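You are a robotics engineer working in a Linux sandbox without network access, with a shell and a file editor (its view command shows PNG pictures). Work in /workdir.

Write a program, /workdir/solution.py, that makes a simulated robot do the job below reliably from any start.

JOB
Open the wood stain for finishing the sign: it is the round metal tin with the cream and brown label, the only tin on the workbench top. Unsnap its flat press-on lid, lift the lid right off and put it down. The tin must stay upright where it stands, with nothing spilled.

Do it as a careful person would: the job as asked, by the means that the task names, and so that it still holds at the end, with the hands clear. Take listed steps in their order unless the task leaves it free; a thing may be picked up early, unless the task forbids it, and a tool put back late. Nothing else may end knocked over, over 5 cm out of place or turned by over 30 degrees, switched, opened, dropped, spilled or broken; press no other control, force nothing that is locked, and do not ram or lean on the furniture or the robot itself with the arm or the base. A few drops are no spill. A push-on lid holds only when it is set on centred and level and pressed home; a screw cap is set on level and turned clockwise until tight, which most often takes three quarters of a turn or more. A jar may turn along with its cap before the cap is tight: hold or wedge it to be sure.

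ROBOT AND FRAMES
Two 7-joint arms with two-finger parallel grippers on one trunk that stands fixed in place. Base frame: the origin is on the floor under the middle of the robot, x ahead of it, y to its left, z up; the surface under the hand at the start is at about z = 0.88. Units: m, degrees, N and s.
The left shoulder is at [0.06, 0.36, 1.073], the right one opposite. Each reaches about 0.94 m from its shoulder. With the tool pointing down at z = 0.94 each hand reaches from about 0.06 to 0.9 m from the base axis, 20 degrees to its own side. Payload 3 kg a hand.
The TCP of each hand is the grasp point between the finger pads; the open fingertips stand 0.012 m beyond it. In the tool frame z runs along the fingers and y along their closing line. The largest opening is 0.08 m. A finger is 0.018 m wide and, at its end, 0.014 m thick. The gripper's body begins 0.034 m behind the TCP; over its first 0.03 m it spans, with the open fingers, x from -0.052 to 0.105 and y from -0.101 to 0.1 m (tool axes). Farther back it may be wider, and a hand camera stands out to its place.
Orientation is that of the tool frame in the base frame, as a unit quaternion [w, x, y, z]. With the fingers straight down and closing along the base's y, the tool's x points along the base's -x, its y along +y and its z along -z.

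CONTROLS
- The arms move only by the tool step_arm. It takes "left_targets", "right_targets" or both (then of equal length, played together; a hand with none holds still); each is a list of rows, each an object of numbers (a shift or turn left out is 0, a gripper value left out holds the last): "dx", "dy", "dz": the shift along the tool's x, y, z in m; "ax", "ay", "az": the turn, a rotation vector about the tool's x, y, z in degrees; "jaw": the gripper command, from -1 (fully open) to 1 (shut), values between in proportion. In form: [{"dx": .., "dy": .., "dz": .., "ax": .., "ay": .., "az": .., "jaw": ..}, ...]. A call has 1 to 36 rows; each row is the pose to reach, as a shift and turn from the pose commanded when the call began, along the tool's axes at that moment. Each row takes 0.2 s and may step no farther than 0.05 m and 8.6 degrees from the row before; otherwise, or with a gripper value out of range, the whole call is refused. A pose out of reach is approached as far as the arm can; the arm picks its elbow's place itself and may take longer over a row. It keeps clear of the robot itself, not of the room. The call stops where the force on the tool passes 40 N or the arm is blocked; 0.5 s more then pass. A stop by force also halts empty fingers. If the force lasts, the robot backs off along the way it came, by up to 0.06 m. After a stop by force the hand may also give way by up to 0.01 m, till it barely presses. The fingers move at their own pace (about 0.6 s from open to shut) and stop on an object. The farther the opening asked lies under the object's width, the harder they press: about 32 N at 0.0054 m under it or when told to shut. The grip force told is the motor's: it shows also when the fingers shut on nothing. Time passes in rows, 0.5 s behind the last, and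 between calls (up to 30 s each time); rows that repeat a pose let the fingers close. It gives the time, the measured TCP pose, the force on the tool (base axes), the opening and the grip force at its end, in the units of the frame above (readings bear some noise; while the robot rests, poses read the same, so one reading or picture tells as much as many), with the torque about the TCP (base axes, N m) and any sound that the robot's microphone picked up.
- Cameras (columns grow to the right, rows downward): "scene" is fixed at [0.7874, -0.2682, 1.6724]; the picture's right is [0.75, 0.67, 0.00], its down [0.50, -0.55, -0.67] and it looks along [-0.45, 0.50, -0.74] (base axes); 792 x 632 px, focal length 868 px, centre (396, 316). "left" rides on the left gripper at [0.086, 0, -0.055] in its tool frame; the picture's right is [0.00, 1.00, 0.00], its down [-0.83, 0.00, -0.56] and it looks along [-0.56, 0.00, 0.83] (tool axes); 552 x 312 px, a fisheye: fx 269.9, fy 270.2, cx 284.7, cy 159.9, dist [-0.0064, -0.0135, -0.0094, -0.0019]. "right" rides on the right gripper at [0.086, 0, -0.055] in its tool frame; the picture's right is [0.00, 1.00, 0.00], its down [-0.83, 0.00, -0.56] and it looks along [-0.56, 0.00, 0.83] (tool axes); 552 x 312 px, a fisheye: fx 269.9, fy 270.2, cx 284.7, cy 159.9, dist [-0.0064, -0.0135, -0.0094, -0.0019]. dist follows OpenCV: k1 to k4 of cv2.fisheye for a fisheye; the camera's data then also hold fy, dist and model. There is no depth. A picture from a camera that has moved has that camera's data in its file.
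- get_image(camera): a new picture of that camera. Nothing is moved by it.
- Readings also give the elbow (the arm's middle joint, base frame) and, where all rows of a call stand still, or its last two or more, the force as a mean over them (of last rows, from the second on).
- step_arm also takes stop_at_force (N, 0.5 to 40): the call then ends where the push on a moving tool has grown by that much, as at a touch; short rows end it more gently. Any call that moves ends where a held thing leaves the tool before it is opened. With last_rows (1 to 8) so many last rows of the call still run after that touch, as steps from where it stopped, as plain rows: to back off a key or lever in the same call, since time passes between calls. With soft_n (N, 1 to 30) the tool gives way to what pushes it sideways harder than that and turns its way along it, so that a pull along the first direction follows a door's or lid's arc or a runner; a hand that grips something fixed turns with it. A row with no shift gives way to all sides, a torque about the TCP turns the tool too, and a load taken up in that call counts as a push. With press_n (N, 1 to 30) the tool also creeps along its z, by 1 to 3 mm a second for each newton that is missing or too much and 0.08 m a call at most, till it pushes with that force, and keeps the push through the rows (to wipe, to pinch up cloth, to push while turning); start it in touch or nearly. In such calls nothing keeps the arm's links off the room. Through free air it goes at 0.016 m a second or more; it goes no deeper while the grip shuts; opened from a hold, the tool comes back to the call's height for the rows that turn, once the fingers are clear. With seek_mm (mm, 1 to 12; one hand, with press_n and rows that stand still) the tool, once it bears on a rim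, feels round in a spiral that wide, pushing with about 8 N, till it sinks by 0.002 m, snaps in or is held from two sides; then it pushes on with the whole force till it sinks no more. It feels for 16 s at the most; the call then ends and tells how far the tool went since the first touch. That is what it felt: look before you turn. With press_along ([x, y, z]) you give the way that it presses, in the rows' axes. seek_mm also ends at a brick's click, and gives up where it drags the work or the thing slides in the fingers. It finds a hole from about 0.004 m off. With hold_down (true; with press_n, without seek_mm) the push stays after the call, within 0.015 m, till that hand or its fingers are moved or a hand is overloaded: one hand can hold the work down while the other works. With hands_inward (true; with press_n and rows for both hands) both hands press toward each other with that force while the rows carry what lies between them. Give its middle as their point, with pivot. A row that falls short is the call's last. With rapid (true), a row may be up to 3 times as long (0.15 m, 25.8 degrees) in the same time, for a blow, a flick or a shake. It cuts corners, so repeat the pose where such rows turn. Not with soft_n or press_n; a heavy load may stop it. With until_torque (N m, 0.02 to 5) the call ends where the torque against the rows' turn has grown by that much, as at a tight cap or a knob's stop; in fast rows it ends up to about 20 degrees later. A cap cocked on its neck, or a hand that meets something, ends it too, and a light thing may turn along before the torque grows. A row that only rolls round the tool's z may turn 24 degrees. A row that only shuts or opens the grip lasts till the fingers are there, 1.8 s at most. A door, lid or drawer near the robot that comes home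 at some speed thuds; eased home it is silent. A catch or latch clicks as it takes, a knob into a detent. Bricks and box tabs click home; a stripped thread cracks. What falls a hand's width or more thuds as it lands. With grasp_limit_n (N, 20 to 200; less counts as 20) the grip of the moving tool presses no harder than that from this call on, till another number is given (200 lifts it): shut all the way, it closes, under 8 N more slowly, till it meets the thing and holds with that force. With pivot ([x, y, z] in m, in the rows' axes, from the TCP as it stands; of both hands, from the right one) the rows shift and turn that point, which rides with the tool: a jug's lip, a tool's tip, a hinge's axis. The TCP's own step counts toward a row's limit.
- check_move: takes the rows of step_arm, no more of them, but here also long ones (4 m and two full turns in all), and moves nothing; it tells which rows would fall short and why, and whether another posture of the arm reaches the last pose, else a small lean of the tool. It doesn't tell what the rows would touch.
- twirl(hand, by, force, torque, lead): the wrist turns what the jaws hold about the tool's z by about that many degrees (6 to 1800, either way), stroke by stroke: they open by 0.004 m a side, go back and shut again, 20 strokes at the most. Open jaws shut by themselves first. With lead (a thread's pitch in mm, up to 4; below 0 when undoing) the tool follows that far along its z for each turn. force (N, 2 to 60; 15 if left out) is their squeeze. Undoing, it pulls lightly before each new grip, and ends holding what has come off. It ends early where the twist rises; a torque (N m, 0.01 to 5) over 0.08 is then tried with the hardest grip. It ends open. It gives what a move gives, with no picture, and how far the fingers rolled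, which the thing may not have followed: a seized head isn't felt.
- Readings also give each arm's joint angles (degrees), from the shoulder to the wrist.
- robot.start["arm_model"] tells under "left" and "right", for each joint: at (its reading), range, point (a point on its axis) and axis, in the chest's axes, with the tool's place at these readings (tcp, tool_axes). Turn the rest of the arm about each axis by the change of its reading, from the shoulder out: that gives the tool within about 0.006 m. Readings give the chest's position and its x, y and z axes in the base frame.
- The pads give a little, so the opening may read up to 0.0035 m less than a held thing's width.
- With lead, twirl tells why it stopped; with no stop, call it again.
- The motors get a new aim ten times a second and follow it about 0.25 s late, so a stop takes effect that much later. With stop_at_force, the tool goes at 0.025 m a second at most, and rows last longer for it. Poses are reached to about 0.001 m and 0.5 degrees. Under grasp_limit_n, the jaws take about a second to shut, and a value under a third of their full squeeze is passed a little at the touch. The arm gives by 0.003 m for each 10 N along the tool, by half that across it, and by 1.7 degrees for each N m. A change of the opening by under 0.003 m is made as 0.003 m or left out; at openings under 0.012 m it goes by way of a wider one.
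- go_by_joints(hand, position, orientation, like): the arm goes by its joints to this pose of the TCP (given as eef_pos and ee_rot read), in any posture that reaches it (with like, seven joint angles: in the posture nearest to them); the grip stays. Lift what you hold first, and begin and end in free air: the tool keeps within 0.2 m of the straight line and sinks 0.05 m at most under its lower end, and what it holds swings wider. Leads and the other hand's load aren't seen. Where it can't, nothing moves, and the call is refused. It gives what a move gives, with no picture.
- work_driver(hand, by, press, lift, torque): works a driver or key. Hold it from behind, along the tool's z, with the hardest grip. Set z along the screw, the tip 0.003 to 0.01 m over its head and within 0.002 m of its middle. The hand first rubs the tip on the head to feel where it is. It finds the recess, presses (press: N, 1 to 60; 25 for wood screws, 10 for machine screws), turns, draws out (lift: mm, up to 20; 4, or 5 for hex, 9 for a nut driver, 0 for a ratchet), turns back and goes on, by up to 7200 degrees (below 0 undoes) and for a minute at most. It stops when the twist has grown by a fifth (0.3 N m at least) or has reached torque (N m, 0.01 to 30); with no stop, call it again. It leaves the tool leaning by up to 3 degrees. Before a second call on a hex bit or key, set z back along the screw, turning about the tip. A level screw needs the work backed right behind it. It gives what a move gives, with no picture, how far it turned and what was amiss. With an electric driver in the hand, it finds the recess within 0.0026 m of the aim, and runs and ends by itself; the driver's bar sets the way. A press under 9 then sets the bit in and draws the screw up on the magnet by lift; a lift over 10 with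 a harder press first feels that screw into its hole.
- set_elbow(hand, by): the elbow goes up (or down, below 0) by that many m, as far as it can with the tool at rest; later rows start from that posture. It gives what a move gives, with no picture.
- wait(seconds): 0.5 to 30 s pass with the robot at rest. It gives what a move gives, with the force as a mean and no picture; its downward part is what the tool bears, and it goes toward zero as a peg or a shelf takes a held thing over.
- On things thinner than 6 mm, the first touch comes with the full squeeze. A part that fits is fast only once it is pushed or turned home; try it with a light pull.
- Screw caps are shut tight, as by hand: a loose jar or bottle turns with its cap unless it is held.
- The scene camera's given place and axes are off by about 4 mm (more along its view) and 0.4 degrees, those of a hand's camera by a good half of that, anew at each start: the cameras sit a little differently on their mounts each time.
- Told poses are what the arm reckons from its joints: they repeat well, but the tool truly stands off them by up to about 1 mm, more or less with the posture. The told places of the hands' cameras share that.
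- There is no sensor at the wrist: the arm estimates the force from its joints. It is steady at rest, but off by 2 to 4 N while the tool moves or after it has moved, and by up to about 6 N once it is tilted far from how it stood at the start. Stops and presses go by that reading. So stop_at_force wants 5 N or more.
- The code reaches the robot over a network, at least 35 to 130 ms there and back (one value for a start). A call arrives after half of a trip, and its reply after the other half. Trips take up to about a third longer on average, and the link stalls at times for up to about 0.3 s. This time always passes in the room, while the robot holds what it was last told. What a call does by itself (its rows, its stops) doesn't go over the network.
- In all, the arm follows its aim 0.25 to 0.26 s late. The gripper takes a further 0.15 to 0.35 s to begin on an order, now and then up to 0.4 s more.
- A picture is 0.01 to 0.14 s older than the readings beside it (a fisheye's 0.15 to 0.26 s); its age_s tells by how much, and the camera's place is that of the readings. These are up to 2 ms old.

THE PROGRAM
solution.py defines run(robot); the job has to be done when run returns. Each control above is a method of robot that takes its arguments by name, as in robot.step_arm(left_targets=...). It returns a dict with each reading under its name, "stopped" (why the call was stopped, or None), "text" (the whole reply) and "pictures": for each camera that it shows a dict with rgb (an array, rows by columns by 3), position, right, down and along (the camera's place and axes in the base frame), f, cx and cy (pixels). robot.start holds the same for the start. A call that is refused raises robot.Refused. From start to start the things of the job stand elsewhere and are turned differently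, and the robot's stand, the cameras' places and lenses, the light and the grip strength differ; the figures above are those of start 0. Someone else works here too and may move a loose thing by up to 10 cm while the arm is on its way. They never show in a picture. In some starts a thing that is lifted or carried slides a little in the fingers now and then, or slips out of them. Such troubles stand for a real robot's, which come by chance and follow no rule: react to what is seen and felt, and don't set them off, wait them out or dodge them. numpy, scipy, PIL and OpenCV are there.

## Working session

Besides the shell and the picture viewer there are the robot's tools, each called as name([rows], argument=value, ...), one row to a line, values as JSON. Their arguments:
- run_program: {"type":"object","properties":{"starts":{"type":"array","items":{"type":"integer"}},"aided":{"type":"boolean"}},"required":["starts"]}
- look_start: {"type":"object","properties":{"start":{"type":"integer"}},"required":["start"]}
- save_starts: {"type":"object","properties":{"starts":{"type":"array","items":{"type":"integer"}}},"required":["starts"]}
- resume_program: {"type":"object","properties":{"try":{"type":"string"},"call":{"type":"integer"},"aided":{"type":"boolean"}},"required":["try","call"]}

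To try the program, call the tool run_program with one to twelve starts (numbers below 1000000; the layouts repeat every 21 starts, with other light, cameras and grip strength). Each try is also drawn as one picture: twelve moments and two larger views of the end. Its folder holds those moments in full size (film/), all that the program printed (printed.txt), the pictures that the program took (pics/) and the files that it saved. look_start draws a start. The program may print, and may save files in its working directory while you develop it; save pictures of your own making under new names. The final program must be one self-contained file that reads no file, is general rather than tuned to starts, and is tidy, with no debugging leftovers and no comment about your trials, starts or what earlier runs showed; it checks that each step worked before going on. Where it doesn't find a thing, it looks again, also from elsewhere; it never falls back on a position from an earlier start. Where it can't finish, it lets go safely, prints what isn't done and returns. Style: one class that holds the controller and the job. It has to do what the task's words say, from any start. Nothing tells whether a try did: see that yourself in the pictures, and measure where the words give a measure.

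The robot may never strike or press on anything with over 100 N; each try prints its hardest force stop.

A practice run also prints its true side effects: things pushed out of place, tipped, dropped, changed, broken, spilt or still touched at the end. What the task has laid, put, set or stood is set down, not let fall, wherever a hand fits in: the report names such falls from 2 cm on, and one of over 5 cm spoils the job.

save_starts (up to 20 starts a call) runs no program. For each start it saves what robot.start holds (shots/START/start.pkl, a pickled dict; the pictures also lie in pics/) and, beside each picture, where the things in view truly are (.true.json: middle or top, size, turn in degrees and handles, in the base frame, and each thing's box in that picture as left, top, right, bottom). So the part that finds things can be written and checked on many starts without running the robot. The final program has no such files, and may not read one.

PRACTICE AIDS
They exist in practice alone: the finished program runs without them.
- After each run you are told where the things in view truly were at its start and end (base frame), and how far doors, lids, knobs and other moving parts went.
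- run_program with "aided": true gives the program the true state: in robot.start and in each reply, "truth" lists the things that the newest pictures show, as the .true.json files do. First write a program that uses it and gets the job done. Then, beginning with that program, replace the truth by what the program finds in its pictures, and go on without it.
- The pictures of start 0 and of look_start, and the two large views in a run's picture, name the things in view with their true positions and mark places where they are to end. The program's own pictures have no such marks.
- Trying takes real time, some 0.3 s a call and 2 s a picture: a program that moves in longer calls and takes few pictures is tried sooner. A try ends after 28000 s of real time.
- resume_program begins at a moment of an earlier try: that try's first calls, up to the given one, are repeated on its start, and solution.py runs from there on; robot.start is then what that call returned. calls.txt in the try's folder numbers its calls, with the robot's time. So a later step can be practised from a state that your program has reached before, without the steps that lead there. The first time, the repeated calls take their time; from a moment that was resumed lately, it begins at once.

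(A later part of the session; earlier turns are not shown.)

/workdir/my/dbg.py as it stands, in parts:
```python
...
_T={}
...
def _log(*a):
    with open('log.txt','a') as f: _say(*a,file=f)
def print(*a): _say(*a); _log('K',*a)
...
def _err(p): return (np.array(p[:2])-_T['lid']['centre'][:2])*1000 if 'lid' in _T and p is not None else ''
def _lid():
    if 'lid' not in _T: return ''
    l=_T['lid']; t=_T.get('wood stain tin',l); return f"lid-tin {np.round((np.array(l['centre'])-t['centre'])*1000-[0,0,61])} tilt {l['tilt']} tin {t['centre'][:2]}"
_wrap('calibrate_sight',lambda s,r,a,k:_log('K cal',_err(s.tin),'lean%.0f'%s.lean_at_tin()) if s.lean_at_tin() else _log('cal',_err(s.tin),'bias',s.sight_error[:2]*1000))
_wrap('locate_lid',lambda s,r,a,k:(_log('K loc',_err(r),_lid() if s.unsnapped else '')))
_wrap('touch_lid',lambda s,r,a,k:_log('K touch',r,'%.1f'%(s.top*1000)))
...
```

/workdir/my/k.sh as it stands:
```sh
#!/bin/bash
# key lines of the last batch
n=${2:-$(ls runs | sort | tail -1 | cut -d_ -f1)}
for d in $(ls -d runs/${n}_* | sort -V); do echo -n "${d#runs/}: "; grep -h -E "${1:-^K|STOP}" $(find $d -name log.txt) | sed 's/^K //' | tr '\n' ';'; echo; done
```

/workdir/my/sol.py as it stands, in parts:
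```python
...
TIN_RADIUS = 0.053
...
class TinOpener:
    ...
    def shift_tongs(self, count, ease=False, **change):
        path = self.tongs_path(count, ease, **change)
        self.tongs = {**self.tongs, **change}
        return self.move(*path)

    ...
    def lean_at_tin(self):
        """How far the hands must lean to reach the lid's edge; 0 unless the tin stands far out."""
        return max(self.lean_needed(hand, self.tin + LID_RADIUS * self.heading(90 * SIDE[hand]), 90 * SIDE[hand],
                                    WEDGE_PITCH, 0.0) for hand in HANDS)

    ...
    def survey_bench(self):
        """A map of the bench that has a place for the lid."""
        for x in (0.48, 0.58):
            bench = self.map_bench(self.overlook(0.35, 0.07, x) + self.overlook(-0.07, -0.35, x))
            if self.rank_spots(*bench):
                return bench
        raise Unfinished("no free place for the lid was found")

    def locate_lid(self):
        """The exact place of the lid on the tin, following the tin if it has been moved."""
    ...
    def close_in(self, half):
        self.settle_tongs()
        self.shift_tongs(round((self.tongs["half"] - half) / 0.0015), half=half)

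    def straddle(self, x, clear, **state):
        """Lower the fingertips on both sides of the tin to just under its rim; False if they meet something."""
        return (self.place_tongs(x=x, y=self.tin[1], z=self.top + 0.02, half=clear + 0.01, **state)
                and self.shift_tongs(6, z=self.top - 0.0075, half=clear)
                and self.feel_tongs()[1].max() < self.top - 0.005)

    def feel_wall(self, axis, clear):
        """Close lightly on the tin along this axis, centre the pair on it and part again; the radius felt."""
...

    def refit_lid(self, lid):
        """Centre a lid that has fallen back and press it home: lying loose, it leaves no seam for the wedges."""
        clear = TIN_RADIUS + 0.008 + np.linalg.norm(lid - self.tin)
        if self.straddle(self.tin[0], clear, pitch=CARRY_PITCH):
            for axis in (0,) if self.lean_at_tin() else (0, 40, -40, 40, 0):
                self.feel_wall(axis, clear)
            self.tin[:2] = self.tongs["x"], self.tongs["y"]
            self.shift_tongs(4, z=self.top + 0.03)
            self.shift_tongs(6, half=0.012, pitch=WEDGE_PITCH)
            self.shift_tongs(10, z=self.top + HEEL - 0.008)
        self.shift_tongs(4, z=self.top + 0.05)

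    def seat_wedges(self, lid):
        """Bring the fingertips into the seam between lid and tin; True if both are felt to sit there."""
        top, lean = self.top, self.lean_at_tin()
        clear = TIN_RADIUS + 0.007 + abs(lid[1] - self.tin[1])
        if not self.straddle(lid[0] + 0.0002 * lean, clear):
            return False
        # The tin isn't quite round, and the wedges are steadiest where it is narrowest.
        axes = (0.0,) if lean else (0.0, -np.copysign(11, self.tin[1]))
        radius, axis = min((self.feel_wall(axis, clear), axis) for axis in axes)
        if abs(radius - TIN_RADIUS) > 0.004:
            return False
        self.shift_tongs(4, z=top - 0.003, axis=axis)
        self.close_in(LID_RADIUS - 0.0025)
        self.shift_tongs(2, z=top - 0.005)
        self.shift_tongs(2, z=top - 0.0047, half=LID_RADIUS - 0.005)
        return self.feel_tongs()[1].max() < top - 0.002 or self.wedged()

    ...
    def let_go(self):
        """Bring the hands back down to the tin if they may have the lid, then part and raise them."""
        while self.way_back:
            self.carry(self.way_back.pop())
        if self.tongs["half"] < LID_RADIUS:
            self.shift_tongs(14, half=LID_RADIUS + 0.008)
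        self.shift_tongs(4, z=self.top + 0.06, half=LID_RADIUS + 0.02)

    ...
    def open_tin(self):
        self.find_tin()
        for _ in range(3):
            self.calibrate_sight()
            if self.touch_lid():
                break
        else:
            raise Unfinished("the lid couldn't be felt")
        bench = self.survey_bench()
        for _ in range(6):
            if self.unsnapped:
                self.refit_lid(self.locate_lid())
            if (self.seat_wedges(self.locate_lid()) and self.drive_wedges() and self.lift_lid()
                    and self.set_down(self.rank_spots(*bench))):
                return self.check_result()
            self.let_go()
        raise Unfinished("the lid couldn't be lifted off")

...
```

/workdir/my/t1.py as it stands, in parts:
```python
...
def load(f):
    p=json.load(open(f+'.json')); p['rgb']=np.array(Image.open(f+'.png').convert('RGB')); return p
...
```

run_program(starts=[294,295,296,297,298,299,300,301,302,303,304,305], aided=false)

```text
start 294: the program ran to its end; ended at 77 s after 50 calls; force stops 0; side effects: none; picture: runs/046_start294/film.png
truly, at the start (base frame, m): wood stain tin middle [0.541, 0.048, 0.938], turned -9.0 degrees; lid middle [0.541, 0.048, 0.999], turned -9.0 degrees; double-sided sign middle [0.683, 0.401, 0.886], turned -88.0 degrees; pencil middle [0.57, -0.15, 0.884], turned -78.0 degrees; paint brush middle [0.72, 0.039, 0.888], turned -95.0 degrees; left workbench drawer middle [0.667, 0.379, 0.759], slid to 0.0 (shut 0.0, open 0.385); vice jaw middle [0.485, 0.67, 0.95], slid to -0.0 (shut 0.0, open 0.08)
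truly, at the end (base frame, m): wood stain tin middle [0.542, 0.048, 0.938], turned -10.0 degrees; pencil middle [0.57, -0.15, 0.884], turned -78.0 degrees; paint brush middle [0.72, 0.039, 0.888], turned -95.0 degrees; lid middle [0.545, -0.288, 0.882], turned -11.0 degrees; stirring rod middle [0.8, 0.039, 0.883], turned -85.0 degrees; double-sided sign middle [0.683, 0.401, 0.886], turned -88.0 degrees; index card middle [0.63, -0.39, 0.881], turned -86.0 degrees
truly, parts that move: left workbench drawer slides from 0 (shut) to 385 (open) mm: 0 at the start, 0 to 0 on the way, 0 at the end; vice jaw slides from 0 (shut) to 80 (open) mm: -0 at the start, -0 to -0 on the way, -0 at the end; right workbench drawer slides from 0 (shut) to 385 (open) mm: 0 at the start, 0 to 0 on the way, 0 at the end; vice screw bar turns from 0 (shut) to 200 (open) degrees: -0 at the start, -0 to -0 on the way, -0 at the end; kitchen scale tare button slides from 0 (shut) to 2 (open) mm: -0 at the start, -0 to -0 on the way, -0 at the end
Done: the tin stands open and its lid lies on the bench.

start 295: the program ran to its end; ended at 80 s after 51 calls; force stops 0; side effects: none; picture: runs/046_start295/film.png
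truly, at the start (base frame, m): wood stain tin middle [0.527, -0.036, 0.938], turned 175.0 degrees; lid middle [0.527, -0.036, 0.999], turned 175.0 degrees; pencil middle [0.57, -0.2, 0.884], turned -78.0 degrees; index card middle [0.63, -0.44, 0.881], turned -86.0 degrees; double-sided sign middle [0.683, 0.315, 0.886], turned -88.0 degrees; paint brush middle [0.72, -0.047, 0.888], turned -95.0 degrees; rubber stamp middle [0.77, -0.44, 0.919], turned -90.0 degrees; stirring rod middle [0.8, -0.047, 0.883], turned -85.0 degrees
truly, at the end (base frame, m): wood stain tin middle [0.527, -0.038, 0.938], turned 179.0 degrees; pencil middle [0.57, -0.2, 0.884], turned -78.0 degrees; paint brush middle [0.72, -0.047, 0.888], turned -95.0 degrees; lid middle [0.543, -0.341, 0.882], turned 169.0 degrees; stirring rod middle [0.8, -0.047, 0.883], turned -85.0 degrees; double-sided sign middle [0.683, 0.315, 0.886], turned -88.0 degrees; index card middle [0.63, -0.44, 0.881], turned -86.0 degrees
truly, parts that move: vice jaw slides from 0 (shut) to 80 (open) mm: -0 at the start, -0 to -0 on the way, -0 at the end; vice screw bar turns from 0 (shut) to 200 (open) degrees: -0 at the start, -0 to -0 on the way, -0 at the end; left workbench drawer slides from 0 (shut) to 385 (open) mm: 0 at the start, 0 to 0 on the way, 0 at the end
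Done: the tin stands open and its lid lies on the bench.

start 296: the program ran to its end; ended at 78 s after 50 calls; force stops 0; side effects: none; picture: runs/046_start296/film.png
truly, at the start (base frame, m): wood stain tin middle [0.527, 0.08, 0.938], turned 99.0 degrees; lid middle [0.527, 0.08, 0.999], turned 99.0 degrees; paint brush middle [0.72, -0.085, 0.888], turned -95.0 degrees; double-sided sign middle [0.683, 0.277, 0.886], turned -88.0 degrees; pencil middle [0.57, -0.2, 0.884], turned -78.0 degrees; stirring rod middle [0.8, -0.085, 0.883], turned -85.0 degrees; vice jaw middle [0.485, 0.62, 0.95], slid to -0.0 (shut 0.0, open 0.08); paper cup middle [0.95, -0.145, 0.936], turned 0.0 degrees; left workbench drawer middle [0.667, 0.329, 0.759], slid to 0.0 (shut 0.0, open 0.385); vice screw bar middle [0.41, 0.62, 0.926], turned to -0.0 degrees (shut 0.0, open 200.0)
truly, at the end (base frame, m): wood stain tin middle [0.527, 0.081, 0.938], turned 101.0 degrees; double-sided sign middle [0.683, 0.277, 0.886], turned -88.0 degrees; pencil middle [0.57, -0.2, 0.884], turned -78.0 degrees; paint brush middle [0.72, -0.085, 0.888], turned -95.0 degrees; stirring rod middle [0.8, -0.085, 0.883], turned -85.0 degrees; lid middle [0.541, -0.334, 0.882], turned 101.0 degrees
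truly, parts that move: vice jaw slides from 0 (shut) to 80 (open) mm: -0 at the start, -0 to -0 on the way, -0 at the end; left workbench drawer slides from 0 (shut) to 385 (open) mm: 0 at the start, 0 to 0 on the way, 0 at the end; vice screw bar turns from 0 (shut) to 200 (open) degrees: -0 at the start, -0 to -0 on the way, -0 at the end; right workbench drawer slides from 0 (shut) to 385 (open) mm: 0 at the start, 0 to 0 on the way, 0 at the end
Done: the tin stands open and its lid lies on the bench.

start 297: the program ran to its end; ended at 91 s after 53 calls; force stops 0; side effects: none; picture: runs/046_start297/film.png
truly, at the start (base frame, m): wood stain tin middle [0.65, -0.057, 0.938], turned 0.0 degrees; lid middle [0.65, -0.057, 0.999], turned 0.0 degrees; pencil middle [0.57, -0.25, 0.884], turned -78.0 degrees; double-sided sign middle [0.683, 0.145, 0.886], turned -88.0 degrees; index card middle [0.63, -0.49, 0.881], turned -86.0 degrees; paint brush middle [0.72, -0.217, 0.888], turned -95.0 degrees; rubber stamp middle [0.77, -0.49, 0.919], turned -90.0 degrees; stirring rod middle [0.8, -0.217, 0.883], turned -85.0 degrees
truly, at the end (base frame, m): wood stain tin middle [0.65, -0.059, 0.938], turned 0.0 degrees; paint brush middle [0.72, -0.217, 0.888], turned -95.0 degrees; double-sided sign middle [0.683, 0.145, 0.886], turned -88.0 degrees; pencil middle [0.57, -0.25, 0.884], turned -78.0 degrees; stirring rod middle [0.8, -0.217, 0.883], turned -85.0 degrees; glue bottle middle [0.98, 0.07, 0.967], turned -90.0 degrees; paper cup middle [0.95, -0.277, 0.936], turned 0.0 degrees; lid middle [0.605, 0.333, 0.882], turned -71.0 degrees; index card middle [0.63, -0.49, 0.881], turned -86.0 degrees; rubber stamp middle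 [0.77, -0.49, 0.919], turned -90.0 degrees
truly, parts that move: vice jaw slides from 0 (shut) to 80 (open) mm: -0 at the start, -0 to -0 on the way, -0 at the end; vice screw bar turns from 0 (shut) to 200 (open) degrees: -0 at the start, -0 to -0 on the way, -0 at the end; right workbench drawer slides from 0 (shut) to 385 (open) mm: 0 at the start, 0 to 0 on the way, 0 at the end; left workbench drawer slides from 0 (shut) to 385 (open) mm: 0 at the start, 0 to 0 on the way, 0 at the end
Done: the tin stands open and its lid lies on the bench.

start 298: the program ran to its end; ended at 81 s after 51 calls; force stops 0; side effects: none; picture: runs/046_start298/film.png
truly, at the start (base frame, m): wood stain tin middle [0.599, -0.029, 0.938], turned -36.0 degrees; lid middle [0.599, -0.029, 0.999], turned -36.0 degrees; pencil middle [0.57, -0.2, 0.884], turned -78.0 degrees; double-sided sign middle [0.761, 0.222, 0.886], turned -88.0 degrees; index card middle [0.63, -0.44, 0.881], turned -86.0 degrees; paint brush middle [0.798, -0.14, 0.888], turned -95.0 degrees
truly, at the end (base frame, m): wood stain tin middle [0.6, -0.029, 0.938], turned -35.0 degrees; pencil middle [0.57, -0.2, 0.884], turned -78.0 degrees; paint brush middle [0.798, -0.14, 0.888], turned -95.0 degrees; lid middle [0.578, 0.266, 0.882], turned -34.0 degrees; double-sided sign middle [0.761, 0.222, 0.886], turned -88.0 degrees; stirring rod middle [0.878, -0.14, 0.883], turned -85.0 degrees; index card middle [0.63, -0.44, 0.881], turned -86.0 degrees; glue bottle middle [0.98, 0.12, 0.967], turned -90.0 degrees; rubber stamp middle [0.77, -0.44, 0.919], turned -90.0 degrees
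truly, parts that move: left workbench drawer slides from 0 (shut) to 385 (open) mm: 0 at the start, 0 to 0 on the way, 0 at the end; vice jaw slides from 0 (shut) to 80 (open) mm: -0 at the start, -0 to -0 on the way, -0 at the end; vice screw bar turns from 0 (shut) to 200 (open) degrees: -0 at the start, -0 to -0 on the way, -0 at the end; right workbench drawer slides from 0 (shut) to 385 (open) mm: 0 at the start, 0 to 0 on the way, 0 at the end
Done: the tin stands open and its lid lies on the bench.

start 299: the program ran to its end; ended at 83 s after 52 calls; force stops 0; side effects: none; picture: runs/046_start299/film.png
truly, at the start (base frame, m): wood stain tin middle [0.626, 0.063, 0.938], turned 75.0 degrees; lid middle [0.626, 0.063, 0.999], turned 75.0 degrees; pencil middle [0.57, -0.15, 0.884], turned -78.0 degrees; paint brush middle [0.775, -0.09, 0.888], turned -95.0 degrees; index card middle [0.63, -0.39, 0.881], turned -86.0 degrees; rubber stamp middle [0.77, -0.39, 0.919], turned -90.0 degrees; stirring rod middle [0.855, -0.09, 0.883], turned -85.0 degrees; double-sided sign middle [0.738, 0.272, 0.886], turned -88.0 degrees
truly, at the end (base frame, m): wood stain tin middle [0.627, 0.064, 0.938], turned 79.0 degrees; pencil middle [0.57, -0.15, 0.884], turned -78.0 degrees; paint brush middle [0.775, -0.09, 0.888], turned -95.0 degrees; double-sided sign middle [0.738, 0.272, 0.886], turned -88.0 degrees; lid middle [0.554, 0.322, 0.882], turned 64.0 degrees; stirring rod middle [0.855, -0.09, 0.883], turned -85.0 degrees; glue bottle middle [0.98, 0.17, 0.967], turned -90.0 degrees
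truly, parts that move: vice jaw slides from 0 (shut) to 80 (open) mm: -0 at the start, -0 to -0 on the way, -0 at the end; vice screw bar turns from 0 (shut) to 200 (open) degrees: -0 at the start, -0 to -0 on the way, -0 at the end; left workbench drawer slides from 0 (shut) to 385 (open) mm: 0 at the start, 0 to 0 on the way, 0 at the end; right workbench drawer slides from 0 (shut) to 385 (open) mm: 0 at the start, 0 to 0 on the way, 0 at the end
Done: the tin stands open and its lid lies on the bench.

start 300: the program ran to its end; ended at 81 s after 52 calls; force stops 0; side effects: none; picture: runs/046_start300/film.png
truly, at the start (base frame, m): wood stain tin middle [0.554, 0.023, 0.938], turned -38.0 degrees; lid middle [0.554, 0.023, 0.999], turned -38.0 degrees; pencil middle [0.57, -0.2, 0.884], turned -78.0 degrees; double-sided sign middle [0.683, 0.289, 0.886], turned -88.0 degrees; paint brush middle [0.72, -0.073, 0.888], turned -95.0 degrees; index card middle [0.63, -0.44, 0.881], turned -86.0 degrees; stirring rod middle [0.8, -0.073, 0.883], turned -85.0 degrees
truly, at the end (base frame, m): wood stain tin middle [0.552, 0.023, 0.938], turned -34.0 degrees; pencil middle [0.57, -0.2, 0.884], turned -78.0 degrees; paint brush middle [0.72, -0.073, 0.888], turned -95.0 degrees; double-sided sign middle [0.683, 0.289, 0.886], turned -88.0 degrees; stirring rod middle [0.8, -0.073, 0.883], turned -85.0 degrees; lid middle [0.542, -0.339, 0.882], turned -34.0 degrees
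truly, parts that move: right workbench drawer slides from 0 (shut) to 385 (open) mm: 0 at the start, 0 to 0 on the way, 0 at the end; vice jaw slides from 0 (shut) to 80 (open) mm: -0 at the start, -0 to -0 on the way, -0 at the end; vice screw bar turns from 0 (shut) to 200 (open) degrees: -0 at the start, -0 to -0 on the way, -0 at the end; left workbench drawer slides from 0 (shut) to 385 (open) mm: 0 at the start, 0 to 0 on the way, 0 at the end; kitchen scale tare button slides from 0 (shut) to 2 (open) mm: -0 at the start, -0 to -0 on the way, -0 at the end
Done: the tin stands open and its lid lies on the bench.

start 301: the program ran to its end; ended at 84 s after 54 calls; force stops 0; side effects: none; picture: runs/046_start301/film.png
truly, at the start (base frame, m): wood stain tin middle [0.65, -0.083, 0.938], turned 0.0 degrees; pencil middle [0.57, -0.25, 0.884], turned -78.0 degrees; lid middle [0.65, -0.083, 0.999], turned 0.0 degrees; double-sided sign middle [0.683, 0.119, 0.886], turned -88.0 degrees; index card middle [0.63, -0.49, 0.881], turned -86.0 degrees; paint brush middle [0.72, -0.243, 0.888], turned -95.0 degrees; rubber stamp middle [0.77, -0.49, 0.919], turned -90.0 degrees; stirring rod middle [0.8, -0.243, 0.883], turned -85.0 degrees
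truly, at the end (base frame, m): wood stain tin middle [0.65, -0.084, 0.938], turned 0.0 degrees; paint brush middle [0.72, -0.243, 0.888], turned -95.0 degrees; pencil middle [0.57, -0.25, 0.884], turned -78.0 degrees; double-sided sign middle [0.683, 0.119, 0.886], turned -88.0 degrees; stirring rod middle [0.8, -0.243, 0.883], turned -85.0 degrees; glue bottle middle [0.98, 0.07, 0.967], turned -90.0 degrees; paper cup middle [0.95, -0.303, 0.936], turned 0.0 degrees; lid middle [0.621, 0.312, 0.882], turned -56.0 degrees; index card middle [0.63, -0.49, 0.881], turned -86.0 degrees; rubber stamp middle [0.77, -0.49, 0.919], turned -90.0 degrees
truly, parts that move: vice jaw slides from 0 (shut) to 80 (open) mm: -0 at the start, -0 to -0 on the way, -0 at the end; vice screw bar turns from 0 (shut) to 200 (open) degrees: -0 at the start, -0 to -0 on the way, -0 at the end; right workbench drawer slides from 0 (shut) to 385 (open) mm: 0 at the start, 0 to 0 on the way, 0 at the end; left workbench drawer slides from 0 (shut) to 385 (open) mm: 0 at the start, 0 to 0 on the way, 0 at the end
Done: the tin stands open and its lid lies on the bench.

start 302: the program ran to its end; ended at 81 s after 52 calls; force stops 0; side effects: none; picture: runs/046_start302/film.png
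truly, at the start (base frame, m): wood stain tin middle [0.6, 0.007, 0.938], turned 8.0 degrees; lid middle [0.6, 0.007, 0.999], turned 8.0 degrees; pencil middle [0.57, -0.2, 0.884], turned -78.0 degrees; double-sided sign middle [0.683, 0.301, 0.886], turned -88.0 degrees; index card middle [0.63, -0.44, 0.881], turned -86.0 degrees; paint brush middle [0.72, -0.061, 0.888], turned -95.0 degrees; rubber stamp middle [0.77, -0.44, 0.919], turned -90.0 degrees; vice jaw middle [0.485, 0.62, 0.95], slid to -0.0 (shut 0.0, open 0.08)
truly, at the end (base frame, m): wood stain tin middle [0.601, 0.006, 0.938], turned 11.0 degrees; paint brush middle [0.72, -0.061, 0.888], turned -95.0 degrees; pencil middle [0.57, -0.2, 0.884], turned -78.0 degrees; stirring rod middle [0.8, -0.061, 0.883], turned -85.0 degrees; double-sided sign middle [0.683, 0.301, 0.886], turned -88.0 degrees; lid middle [0.544, -0.335, 0.882], turned 12.0 degrees; paper cup middle [0.95, -0.121, 0.936], turned 0.0 degrees; glue bottle middle [0.98, 0.12, 0.967], turned -90.0 degrees; index card middle [0.63, -0.44, 0.881], turned -86.0 degrees
truly, parts that move: vice jaw slides from 0 (shut) to 80 (open) mm: -0 at the start, -0 to -0 on the way, -0 at the end; right workbench drawer slides from 0 (shut) to 385 (open) mm: 0 at the start, 0 to 0 on the way, 0 at the end; vice screw bar turns from 0 (shut) to 200 (open) degrees: -0 at the start, -0 to -0 on the way, -0 at the end; left workbench drawer slides from 0 (shut) to 385 (open) mm: 0 at the start, 0 to 0 on the way, 0 at the end; kitchen scale tare button slides from 0 (shut) to 2 (open) mm: -0 at the start, -0 to -0 on the way, -0 at the end
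Done: the tin stands open and its lid lies on the bench.

start 303: the program ran to its end; ended at 83 s after 52 calls; force stops 0; side effects: none; picture: runs/046_start303/film.png
truly, at the start (base frame, m): wood stain tin middle [0.586, 0.084, 0.938], turned 123.0 degrees; lid middle [0.586, 0.084, 0.999], turned 123.0 degrees; vice jaw middle [0.485, 0.57, 0.95], slid to -0.0 (shut 0.0, open 0.08); vice screw bar middle [0.41, 0.57, 0.926], turned to -0.0 degrees (shut 0.0, open 200.0); pencil middle [0.57, -0.25, 0.884], turned -78.0 degrees; paint brush middle [0.72, -0.077, 0.888], turned -95.0 degrees; double-sided sign middle [0.683, 0.285, 0.886], turned -88.0 degrees; stirring rod middle [0.8, -0.077, 0.883], turned -85.0 degrees; paper cup middle [0.95, -0.137, 0.936], turned 0.0 degrees
truly, at the end (base frame, m): wood stain tin middle [0.586, 0.085, 0.938], turned 123.0 degrees; double-sided sign middle [0.683, 0.285, 0.886], turned -88.0 degrees; paint brush middle [0.72, -0.077, 0.888], turned -95.0 degrees; stirring rod middle [0.8, -0.077, 0.883], turned -85.0 degrees; pencil middle [0.57, -0.25, 0.884], turned -78.0 degrees; paper cup middle [0.95, -0.137, 0.936], turned 0.0 degrees; glue bottle middle [0.98, 0.07, 0.967], turned -90.0 degrees
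truly, parts that move: vice jaw slides from 0 (shut) to 80 (open) mm: -0 at the start, -0 to -0 on the way, -0 at the end; vice screw bar turns from 0 (shut) to 200 (open) degrees: -0 at the start, -0 to -0 on the way, -0 at the end; left workbench drawer slides from 0 (shut) to 385 (open) mm: 0 at the start, 0 to 0 on the way, 0 at the end
Done: the tin stands open and its lid lies on the bench.

start 304: the program ran to its end; ended at 82 s after 51 calls; force stops 0; side effects: none; picture: runs/046_start304/film.png
truly, at the start (base frame, m): wood stain tin middle [0.601, -0.077, 0.938], turned -168.0 degrees; lid middle [0.601, -0.077, 0.999], turned -168.0 degrees; pencil middle [0.62, -0.25, 0.884], turned -78.0 degrees; paint brush middle [0.77, -0.018, 0.888], turned -95.0 degrees; index card middle [0.68, -0.49, 0.881], turned -86.0 degrees; double-sided sign middle [0.733, 0.344, 0.886], turned -88.0 degrees; stirring rod middle [0.85, -0.018, 0.883], turned -85.0 degrees
truly, at the end (base frame, m): wood stain tin middle [0.601, -0.076, 0.938], turned -169.0 degrees; pencil middle [0.62, -0.25, 0.884], turned -78.0 degrees; paint brush middle [0.77, -0.018, 0.888], turned -95.0 degrees; lid middle [0.599, 0.165, 0.882], turned -139.0 degrees; stirring rod middle [0.85, -0.018, 0.883], turned -85.0 degrees; index card middle [0.68, -0.49, 0.881], turned -86.0 degrees; double-sided sign middle [0.733, 0.344, 0.886], turned -88.0 degrees
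truly, parts that move: right workbench drawer slides from 0 (shut) to 385 (open) mm: 0 at the start, 0 to 0 on the way, 0 at the end; left workbench drawer slides from 0 (shut) to 385 (open) mm: 0 at the start, 0 to 0 on the way, 0 at the end; vice jaw slides from 0 (shut) to 80 (open) mm: -0 at the start, -0 to -0 on the way, -0 at the end; vice screw bar turns from 0 (shut) to 200 (open) degrees: -0 at the start, -0 to -0 on the way, -0 at the end
Done: the tin stands open and its lid lies on the bench.

start 305: the program ran to its end; ended at 83 s after 52 calls; force stops 0; side effects: none; picture: runs/046_start305/film.png
truly, at the start (base frame, m): wood stain tin middle [0.645, 0.016, 0.938], turned -163.0 degrees; pencil middle [0.62, -0.2, 0.884], turned -78.0 degrees; lid middle [0.645, 0.016, 0.999], turned -163.0 degrees; index card middle [0.68, -0.44, 0.881], turned -86.0 degrees; double-sided sign middle [0.825, 0.222, 0.886], turned -88.0 degrees; paint brush middle [0.862, -0.14, 0.888], turned -95.0 degrees
truly, at the end (base frame, m): wood stain tin middle [0.642, 0.016, 0.938], turned -169.0 degrees; pencil middle [0.62, -0.2, 0.884], turned -78.0 degrees; lid middle [0.605, 0.299, 0.882], turned 176.0 degrees; double-sided sign middle [0.825, 0.222, 0.886], turned -88.0 degrees; paint brush middle [0.862, -0.14, 0.888], turned -95.0 degrees; stirring rod middle [0.942, -0.14, 0.883], turned -85.0 degrees; glue bottle middle [1.03, 0.12, 0.967], turned -90.0 degrees
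truly, parts that move: left workbench drawer slides from 0 (shut) to 385 (open) mm: 0 at the start, 0 to 0 on the way, 0 at the end; right workbench drawer slides from 0 (shut) to 385 (open) mm: 0 at the start, 0 to 0 on the way, 0 at the end; vice jaw slides from 0 (shut) to 80 (open) mm: -0 at the start, -0 to -0 on the way, -0 at the end; vice screw bar turns from 0 (shut) to 200 (open) degrees: -0 at the start, -0 to -0 on the way, -0 at the end
Done: the tin stands open and its lid lies on the bench.
```

```bash
cd /workdir && my/k.sh | cut -c1-220; ls runs/046_start303/pics | tail -8
```

```text
046_start294: touch True 1001.6;loc  ;seat True 0.0;drive True P h43.6;lift True ;down True [ 545. -290.] 0;Done: the tin stands open and its lid lies on the bench.;
046_start295: touch True 1001.7;loc  ;seat True 11.0;drive True P h44.1;lift True ;down True [ 545. -340.] 0;Done: the tin stands open and its lid lies on the bench.;
046_start296: touch True 1001.4;loc  ;seat True 0.0;drive True P h44.0;lift True ;down True [ 545. -335.] 0;Done: the tin stands open and its lid lies on the bench.;
046_start297: touch True 1001.4;loc  ;seat True 11.0;drive True P h43.5;lift True ;down True [605. 330.] -60;Done: the tin stands open and its lid lies on the bench.;
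046_start298: touch True 1001.3;loc  ;seat True 0.0;drive True P h46.8;lift True ;down True [580. 265.] 0;Done: the tin stands open and its lid lies on the bench.;
046_start299: touch True 1001.1;loc  ;seat True 0.0;drive True P h44.1;lift True ;down True [555. 320.] -15;Done: the tin stands open and its lid lies on the bench.;
046_start300: touch True 1001.7;loc  ;seat True 0.0;drive True P h44.2;lift True ;down True [ 545. -340.] 0;Done: the tin stands open and its lid lies on the bench.;
046_start301: touch True 1001.0;loc  ;seat True 11.0;drive True P h44.1;lift True ;down True [620. 310.] -45;Done: the tin stands open and its lid lies on the bench.;
046_start302: touch True 1002.1;loc  ;seat True 0.0;drive True P h42.9;lift True ;down True [ 545. -335.] 0;Done: the tin stands open and its lid lies on the bench.;
046_start303: touch True 1001.4;loc  ;seat True 0.0;drive True P h45.4;lift True ;down True [ 540. -375.] 15;Done: the tin stands open and its lid lies on the bench.;
046_start304: touch True 1001.5;loc  ;seat True 0.0;drive True P h43.6;lift True ;down True [600. 165.] 30;Done: the tin stands open and its lid lies on the bench.;
046_start305: touch True 1000.9;loc  ;seat True 0.0;drive True P h44.9;lift True ;down True [610. 300.] -15;Done: the tin stands open and its lid lies on the bench.;
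021_left.json
021_left.png
047_left.json
047_left.png
062_left.json
062_left.png
065_left.json
065_left.png
```

View /workdir/runs/046_start303/film.png

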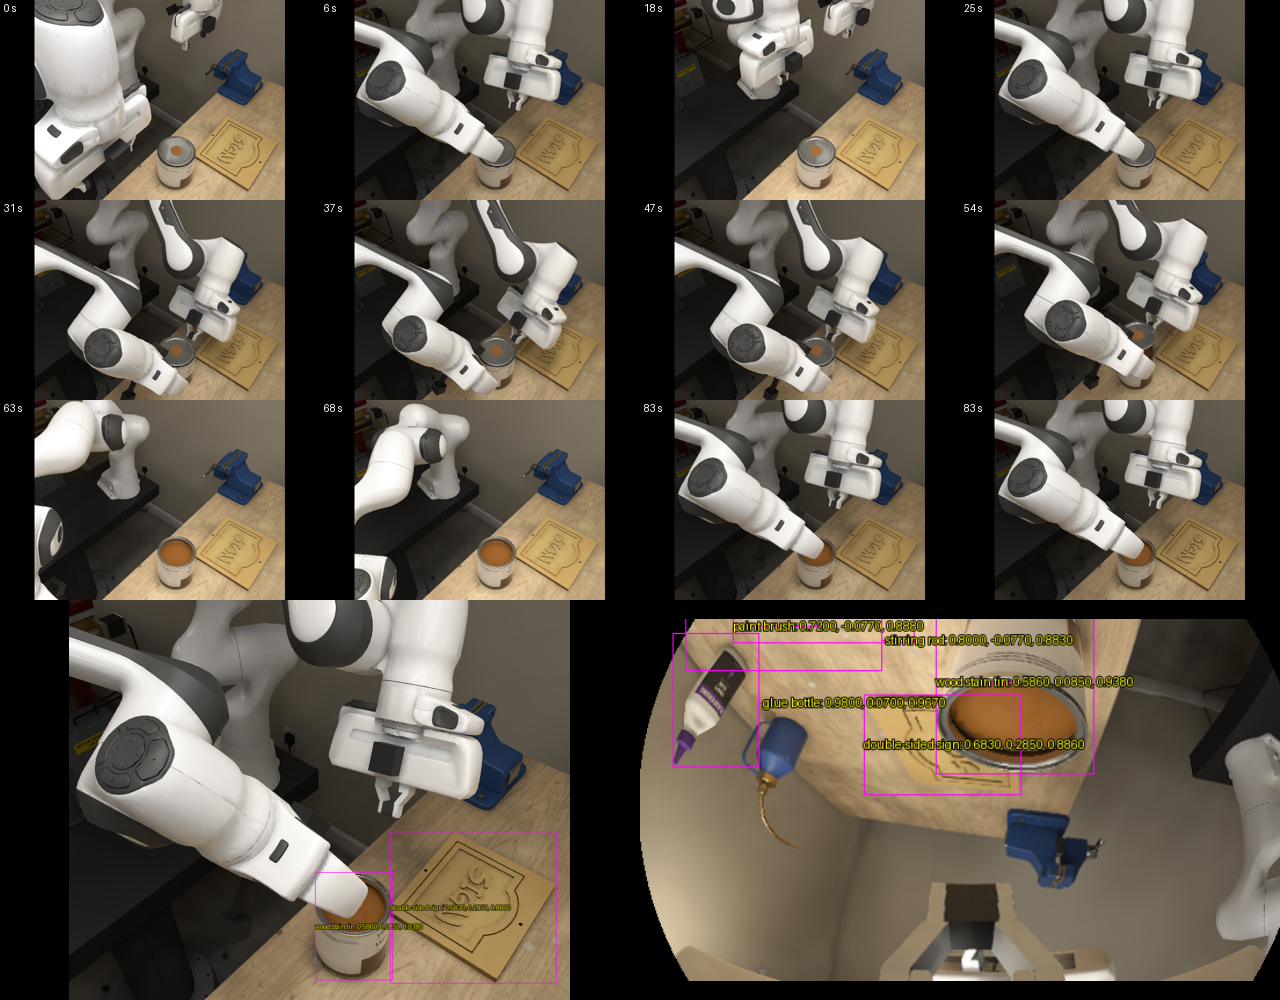

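View /workdir/runs/046_start303/pics/062_left.png

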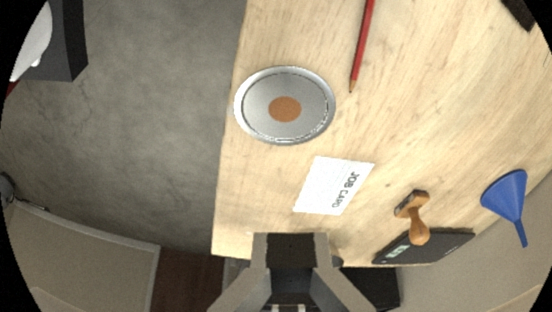

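```bash
cd /workdir && for n in 036 037 038 039 040 041 042 045; do my/k.sh "^W |K drive|K lift" $n | sed -e 's/lid-tin[^;]*//g' | cut -c1-230; done 2>/dev/null; my/k.sh "^W " 046
```

```text
036_start17: drive True P h43.3;lift False ;
036_start38: drive True P h46.0;lift True ;
036_start59: drive True P h44.2;lift False ;drive True P h43.6;lift False ;
036_start80: drive True P h44.6;lift False ;
036_start101: drive True P h46.1;lift True ;
036_start122: drive True P h43.5;lift False ;drive True P h45.4;lift False ;
037_start17: drive True P h44.4;lift True True ;
037_start59: drive True P h46.9;lift True True ;
037_start80: drive True P h47.2;lift True True ;
037_start122: drive True P h44.3;lift False True ;
038_start17: drive True P h46.5;lift True True ;
038_start59: drive True P h47.2;lift False False ;
038_start80: drive True P h46.0;lift True True ;
038_start122: drive True P h46.8;lift False False ;
039_start17: drive True P h45.0;lift True ;
039_start59: drive True P h31.7;lift False ;
039_start122: drive True P h43.9;lift True ;
040_start17: drive True P h40.4;lift False ;drive True P h42.3;lift False ;
040_start38: drive True P h42.5;lift False ;drive True P h43.9;lift False ;drive False P h49.6;
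040_start59: drive True P h47.1;lift True ;
040_start80: drive True P h44.3;lift True ;
040_start101: drive True P h45.5;lift False ;
041_start17: 
041_start38: 
041_start59: 
042_start17: 
042_start38: 
042_start59: 
045_start143: W r0=53.2;drive True P h46.5;lift True ;
045_start164: W r0=52.9;drive False  h50.2;W r0=52.4;drive True P h44.7;lift True ;
045_start185: W r0=52.9;drive True P h44.2;lift True ;
045_start206: W r0=53.0;drive True P h44.3;lift False ;W r0=52.4;W r0=52.3;W r0=52.4;drive True  h47.3;lift False ;W r0=52.5;drive True  h46.8;lift False ;W r0=52.4;drive True P h43.4;lift True ;
045_start227: W r0=53.0;drive True P h38.2;lift False ;W r0=54.0;W r0=53.3;W r0=53.0;W r0=53.1;W r0=53.2;W r0=53.2;
045_start248: W r0=52.9;drive True P h44.1;lift False ;
046_start294: W r0=52.7;W r-11=53.6;
046_start295: W r0=52.6;W r11=52.4;
046_start296: W r0=52.3;W r-11=53.0;
046_start297: W r0=53.4;W r11=52.4;
046_start298: W r0=52.2;W r11=53.3;
046_start299: W r0=52.6;W r-11=53.1;
046_start300: W r0=52.5;W r-11=52.7;
046_start301: W r0=53.4;W r11=52.5;
046_start302: W r0=52.9;W r-11=52.9;
046_start303: W r0=52.5;W r-11=53.6;
046_start304: W r0=53.0;W r11=54.1;
046_start305: W r0=52.8;W r-11=52.8;
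```

```bash
cd /workdir && cp my/sol.py my/sol_v7.py && python3 - <<'E'
s=open('my/sol.py').read()
s=s.replace('''    def refit_lid(self, lid):
''','''    def narrowest(self, clear):
        """The tin isn't quite round, and the wedges are steadiest where it is narrowest: that radius and axis."""
        return min((self.feel_wall(axis, clear), axis) for axis in (0.0, -np.copysign(11, self.tin[1])))

    def square_tin(self, lid):
        """Far out the hands reach best straight across, so turn the tin on its spot till it is narrowest that way."""
        clear = TIN_RADIUS + 0.007
        if self.straddle(lid[0] + 0.0003 * self.lean_at_tin(), clear) and self.narrowest(clear)[1]:
            self.close_in(TIN_RADIUS - 0.008)
            self.shift_tongs(10, axis=0.0)
        self.let_go()

    def refit_lid(self, lid):
''')
s=s.replace('''        # The tin isn't quite round, and the wedges are steadiest where it is narrowest.
        axes = (0.0,) if lean else (0.0, -np.copysign(11, self.tin[1]))
        radius, axis = min((self.feel_wall(axis, clear), axis) for axis in axes)
''','''        radius, axis = (self.feel_wall(0.0, clear), 0.0) if lean else self.narrowest(clear)
''')
s=s.replace('''        bench = self.survey_bench()
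''','''        bench = self.survey_bench()
        if self.lean_at_tin():
            self.square_tin(self.locate_lid())
''')
open('my/sol.py','w').write(s)
d=open('my/dbg.py').read()
d=d.replace("_log('K loc',_err(r),_lid() if s.unsnapped else '')","_log('K loc',_err(r),_lid() if s.unsnapped else (_T.get('wood stain tin') or {}).get('turn',''))")
open('my/dbg.py','w').write(d)
E
python3 -c "
import json,glob
f=glob.glob('/workdir/shots/17/pics/*scene.true.json')[0]; d=json.load(open(f)); print([t for t in (d['things'] if isinstance(d,dict) else d)][0])"; cat my/sol.py my/dbg.py > solution.py
```

```text
{'name': 'wood stain tin', 'centre': [0.866, 0.011, 0.938], 'size': [0.106, 0.106, 0.117], 'yaw': -45.0, 'tilt': 0, 'foot_top_z': [0.88, 0.997], 'box': [548, 430, 680, 581]}
```

run_program(starts=[143,164,185,206,227,248], aided=true)

```text
start 143: the program ran to its end; ended at 219 s after 137 calls; force stops 0; side effects: none; picture: runs/047_start143/film.png
truly, at the start (base frame, m): wood stain tin middle [0.866, 0.011, 0.938], turned -45.0 degrees; index card middle [0.559, -0.332, 0.881], turned -131.0 degrees; pencil middle [0.686, -0.12, 0.884], turned -123.0 degrees; rubber stamp middle [0.658, -0.431, 0.919], turned -135.0 degrees; steel parts dish middle [0.439, -0.495, 0.901], turned -45.0 degrees; lid middle [0.866, 0.011, 0.999], turned -45.0 degrees; paint brush middle [0.803, -0.152, 0.888], turned -140.0 degrees
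truly, at the end (base frame, m): wood stain tin middle [0.86, 0.011, 0.938], turned -36.0 degrees; paint brush middle [0.803, -0.152, 0.888], turned -140.0 degrees; stirring rod middle [0.859, -0.208, 0.883], turned -130.0 degrees; pencil middle [0.686, -0.12, 0.884], turned -123.0 degrees; double-sided sign middle [1.032, 0.13, 0.886], turned -133.0 degrees; paper cup middle [0.923, -0.357, 0.936], turned -45.0 degrees; lid middle [0.571, -0.234, 0.883], turned -61.0 degrees; glue bottle middle [1.202, -0.183, 0.967], turned -135.0 degrees
truly, parts that move: kitchen scale tare button slides from 0 (shut) to 2 (open) mm: -0 at the start, -0 to -0 on the way, -0 at the end; right workbench drawer slides from 0 (shut) to 385 (open) mm: 0 at the start, 0 to 0 on the way, 0 at the end
Done: the tin stands open and its lid lies on the bench.

start 164: the program ran to its end; ended at 193 s after 127 calls; force stops 1, the hardest at 58 N; side effects: none; picture: runs/047_start164/film.png
truly, at the start (base frame, m): wood stain tin middle [0.866, 0.011, 0.938], turned -45.0 degrees; index card middle [0.559, -0.332, 0.881], turned -131.0 degrees; rubber stamp middle [0.658, -0.431, 0.919], turned -135.0 degrees; pencil middle [0.686, -0.12, 0.884], turned -123.0 degrees; steel parts dish middle [0.439, -0.495, 0.901], turned -45.0 degrees; paint brush middle [0.803, -0.152, 0.888], turned -140.0 degrees; lid middle [0.866, 0.011, 0.999], turned -45.0 degrees; right workbench drawer middle [0.663, -0.28, 0.759], slid to 0.0 (shut 0.0, open 0.385); stirring rod middle [0.859, -0.208, 0.883], turned -130.0 degrees
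truly, at the end (base frame, m): wood stain tin middle [0.869, -0.007, 0.938], turned -33.0 degrees; lid middle [0.861, 0.013, 0.999], turned -45.0 degrees; paint brush middle [0.803, -0.152, 0.888], turned -140.0 degrees; stirring rod middle [0.859, -0.208, 0.883], turned -130.0 degrees; double-sided sign middle [1.032, 0.13, 0.886], turned -133.0 degrees; pencil middle [0.686, -0.12, 0.884], turned -123.0 degrees; paper cup middle [0.923, -0.357, 0.936], turned -45.0 degrees; glue bottle middle [1.202, -0.183, 0.967], turned -135.0 degrees; index card middle [0.559, -0.332, 0.881], turned -131.0 degrees; rubber stamp middle [0.658, -0.431, 0.919], turned -135.0 degrees
truly, parts that move: right workbench drawer slides from 0 (shut) to 385 (open) mm: 0 at the start, 0 to 0 on the way, 0 at the end; kitchen scale tare button slides from 0 (shut) to 2 (open) mm: -0 at the start, -0 to -0 on the way, -0 at the end
Not done: the lid couldn't be lifted off

start 185: the program ran to its end; ended at 164 s after 109 calls; force stops 1, the hardest at 155 N; side effects: none; picture: runs/047_start185/film.png
truly, at the start (base frame, m): wood stain tin middle [0.866, 0.011, 0.938], turned -45.0 degrees; index card middle [0.559, -0.332, 0.881], turned -131.0 degrees; pencil middle [0.686, -0.12, 0.884], turned -123.0 degrees
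truly, at the end (base frame, m): wood stain tin middle [0.856, 0.01, 0.938], turned -34.0 degrees; paint brush middle [0.803, -0.152, 0.888], turned -140.0 degrees; stirring rod middle [0.859, -0.208, 0.883], turned -130.0 degrees; pencil middle [0.686, -0.12, 0.884], turned -123.0 degrees; double-sided sign middle [1.032, 0.13, 0.886], turned -133.0 degrees; paper cup middle [0.923, -0.357, 0.936], turned -45.0 degrees; lid middle [0.566, -0.198, 0.882], turned -56.0 degrees; glue bottle middle [1.202, -0.183, 0.967], turned -135.0 degrees
truly, parts that move: right workbench drawer slides from 0 (shut) to 385 (open) mm: 0 at the start, 0 to 0 on the way, 0 at the end; kitchen scale tare button slides from 0 (shut) to 2 (open) mm: -0 at the start, -0 to -0 on the way, -0 at the end
Done: the tin stands open and its lid lies on the bench.

start 206: the program ran to its end; ended at 113 s after 77 calls; force stops 0; side effects: none; picture: runs/047_start206/film.png
truly, at the start (base frame, m): wood stain tin middle [0.866, 0.011, 0.938], turned -45.0 degrees; index card middle [0.559, -0.332, 0.881], turned -131.0 degrees; pencil middle [0.686, -0.12, 0.884], turned -123.0 degrees; lid middle [0.866, 0.011, 0.999], turned -45.0 degrees; rubber stamp middle [0.658, -0.431, 0.919], turned -135.0 degrees; steel parts dish middle [0.439, -0.495, 0.901], turned -45.0 degrees; paint brush middle [0.803, -0.152, 0.888], turned -140.0 degrees
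truly, at the end (base frame, m): wood stain tin middle [0.855, 0.013, 0.938], turned -33.0 degrees; rubber stamp middle [0.658, -0.431, 0.919], turned -135.0 degrees; lid middle [0.852, 0.006, 1.013], turned -22.0 degrees; index card middle [0.559, -0.332, 0.881], turned -131.0 degrees; pencil middle [0.686, -0.12, 0.884], turned -123.0 degrees; steel parts dish middle [0.439, -0.495, 0.901], turned -45.0 degrees; paint brush middle [0.803, -0.152, 0.888], turned -140.0 degrees; funnel middle [0.856, -0.53, 0.942], turned -45.0 degrees; paper cup middle [0.923, -0.357, 0.936], turned -45.0 degrees; kitchen scale tare button middle [0.565, -0.643, 0.899], slid to -0.0 (shut 0.0, open 0.002); stirring rod middle [0.859, -0.208, 0.883], turned -130.0 degrees
truly, parts that move: kitchen scale tare button slides from 0 (shut) to 2 (open) mm: -0 at the start, -0 to -0 on the way, -0 at the end
Not done: the lid isn't seen on the tin, and it hasn't been set down

start 227: the program ran to its end; ended at 148 s after 101 calls; force stops 0; side effects: none; picture: runs/047_start227/film.png
truly, at the start (base frame, m): wood stain tin middle [0.866, 0.011, 0.938], turned -45.0 degrees; index card middle [0.559, -0.332, 0.881], turned -131.0 degrees; pencil middle [0.686, -0.12, 0.884], turned -123.0 degrees; rubber stamp middle [0.658, -0.431, 0.919], turned -135.0 degrees; paint brush middle [0.803, -0.152, 0.888], turned -140.0 degrees; steel parts dish middle [0.439, -0.495, 0.901], turned -45.0 degrees
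truly, at the end (base frame, m): wood stain tin middle [0.866, 0.005, 0.938], turned -31.0 degrees; rubber stamp middle [0.658, -0.431, 0.919], turned -135.0 degrees; index card middle [0.559, -0.332, 0.881], turned -131.0 degrees; lid middle [0.867, 0.001, 1.011], turned -2.0 degrees; pencil middle [0.686, -0.12, 0.884], turned -123.0 degrees; steel parts dish middle [0.439, -0.495, 0.901], turned -45.0 degrees; paint brush middle [0.803, -0.152, 0.888], turned -140.0 degrees; funnel middle [0.856, -0.53, 0.942], turned -45.0 degrees; paper cup middle [0.923, -0.357, 0.936], turned -45.0 degrees; kitchen scale tare button middle [0.565, -0.643, 0.899], slid to -0.0 (shut 0.0, open 0.002); stirring rod middle [0.859, -0.208, 0.883], turned -130.0 degrees
truly, parts that move: kitchen scale tare button slides from 0 (shut) to 2 (open) mm: -0 at the start, -0 to -0 on the way, -0 at the end
Not done: the lid isn't seen on the tin, and it hasn't been set down

start 248: the program ran to its end; ended at 112 s after 67 calls; force stops 0; side effects: none; picture: runs/047_start248/film.png
truly, at the start (base frame, m): wood stain tin middle [0.866, 0.011, 0.938], turned -45.0 degrees; index card middle [0.559, -0.332, 0.881], turned -131.0 degrees; rubber stamp middle [0.658, -0.431, 0.919], turned -135.0 degrees; pencil middle [0.686, -0.12, 0.884], turned -123.0 degrees; paint brush middle [0.803, -0.152, 0.888], turned -140.0 degrees; stirring rod middle [0.859, -0.208, 0.883], turned -130.0 degrees; lid middle [0.866, 0.011, 0.999], turned -45.0 degrees; steel parts dish middle [0.439, -0.495, 0.901], turned -45.0 degrees; paper cup middle [0.923, -0.357, 0.936], turned -45.0 degrees; right workbench drawer middle [0.663, -0.28, 0.759], slid to 0.0 (shut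 0.0, open 0.385); funnel middle [0.856, -0.53, 0.942], turned -45.0 degrees
truly, at the end (base frame, m): wood stain tin middle [0.864, 0.009, 0.938], turned -34.0 degrees; paint brush middle [0.803, -0.152, 0.888], turned -140.0 degrees; stirring rod middle [0.859, -0.208, 0.883], turned -130.0 degrees; double-sided sign middle [1.032, 0.13, 0.886], turned -133.0 degrees; pencil middle [0.686, -0.12, 0.884], turned -123.0 degrees; paper cup middle [0.923, -0.357, 0.936], turned -45.0 degrees; glue bottle middle [1.202, -0.183, 0.967], turned -135.0 degrees; lid middle [0.553, -0.207, 0.882], turned -64.0 degrees
truly, parts that move: right workbench drawer slides from 0 (shut) to 385 (open) mm: 0 at the start, 0 to 0 on the way, 0 at the end; kitchen scale tare button slides from 0 (shut) to 2 (open) mm: -0 at the start, -0 to -0 on the way, -0 at the end
Done: the tin stands open and its lid lies on the bench.
```

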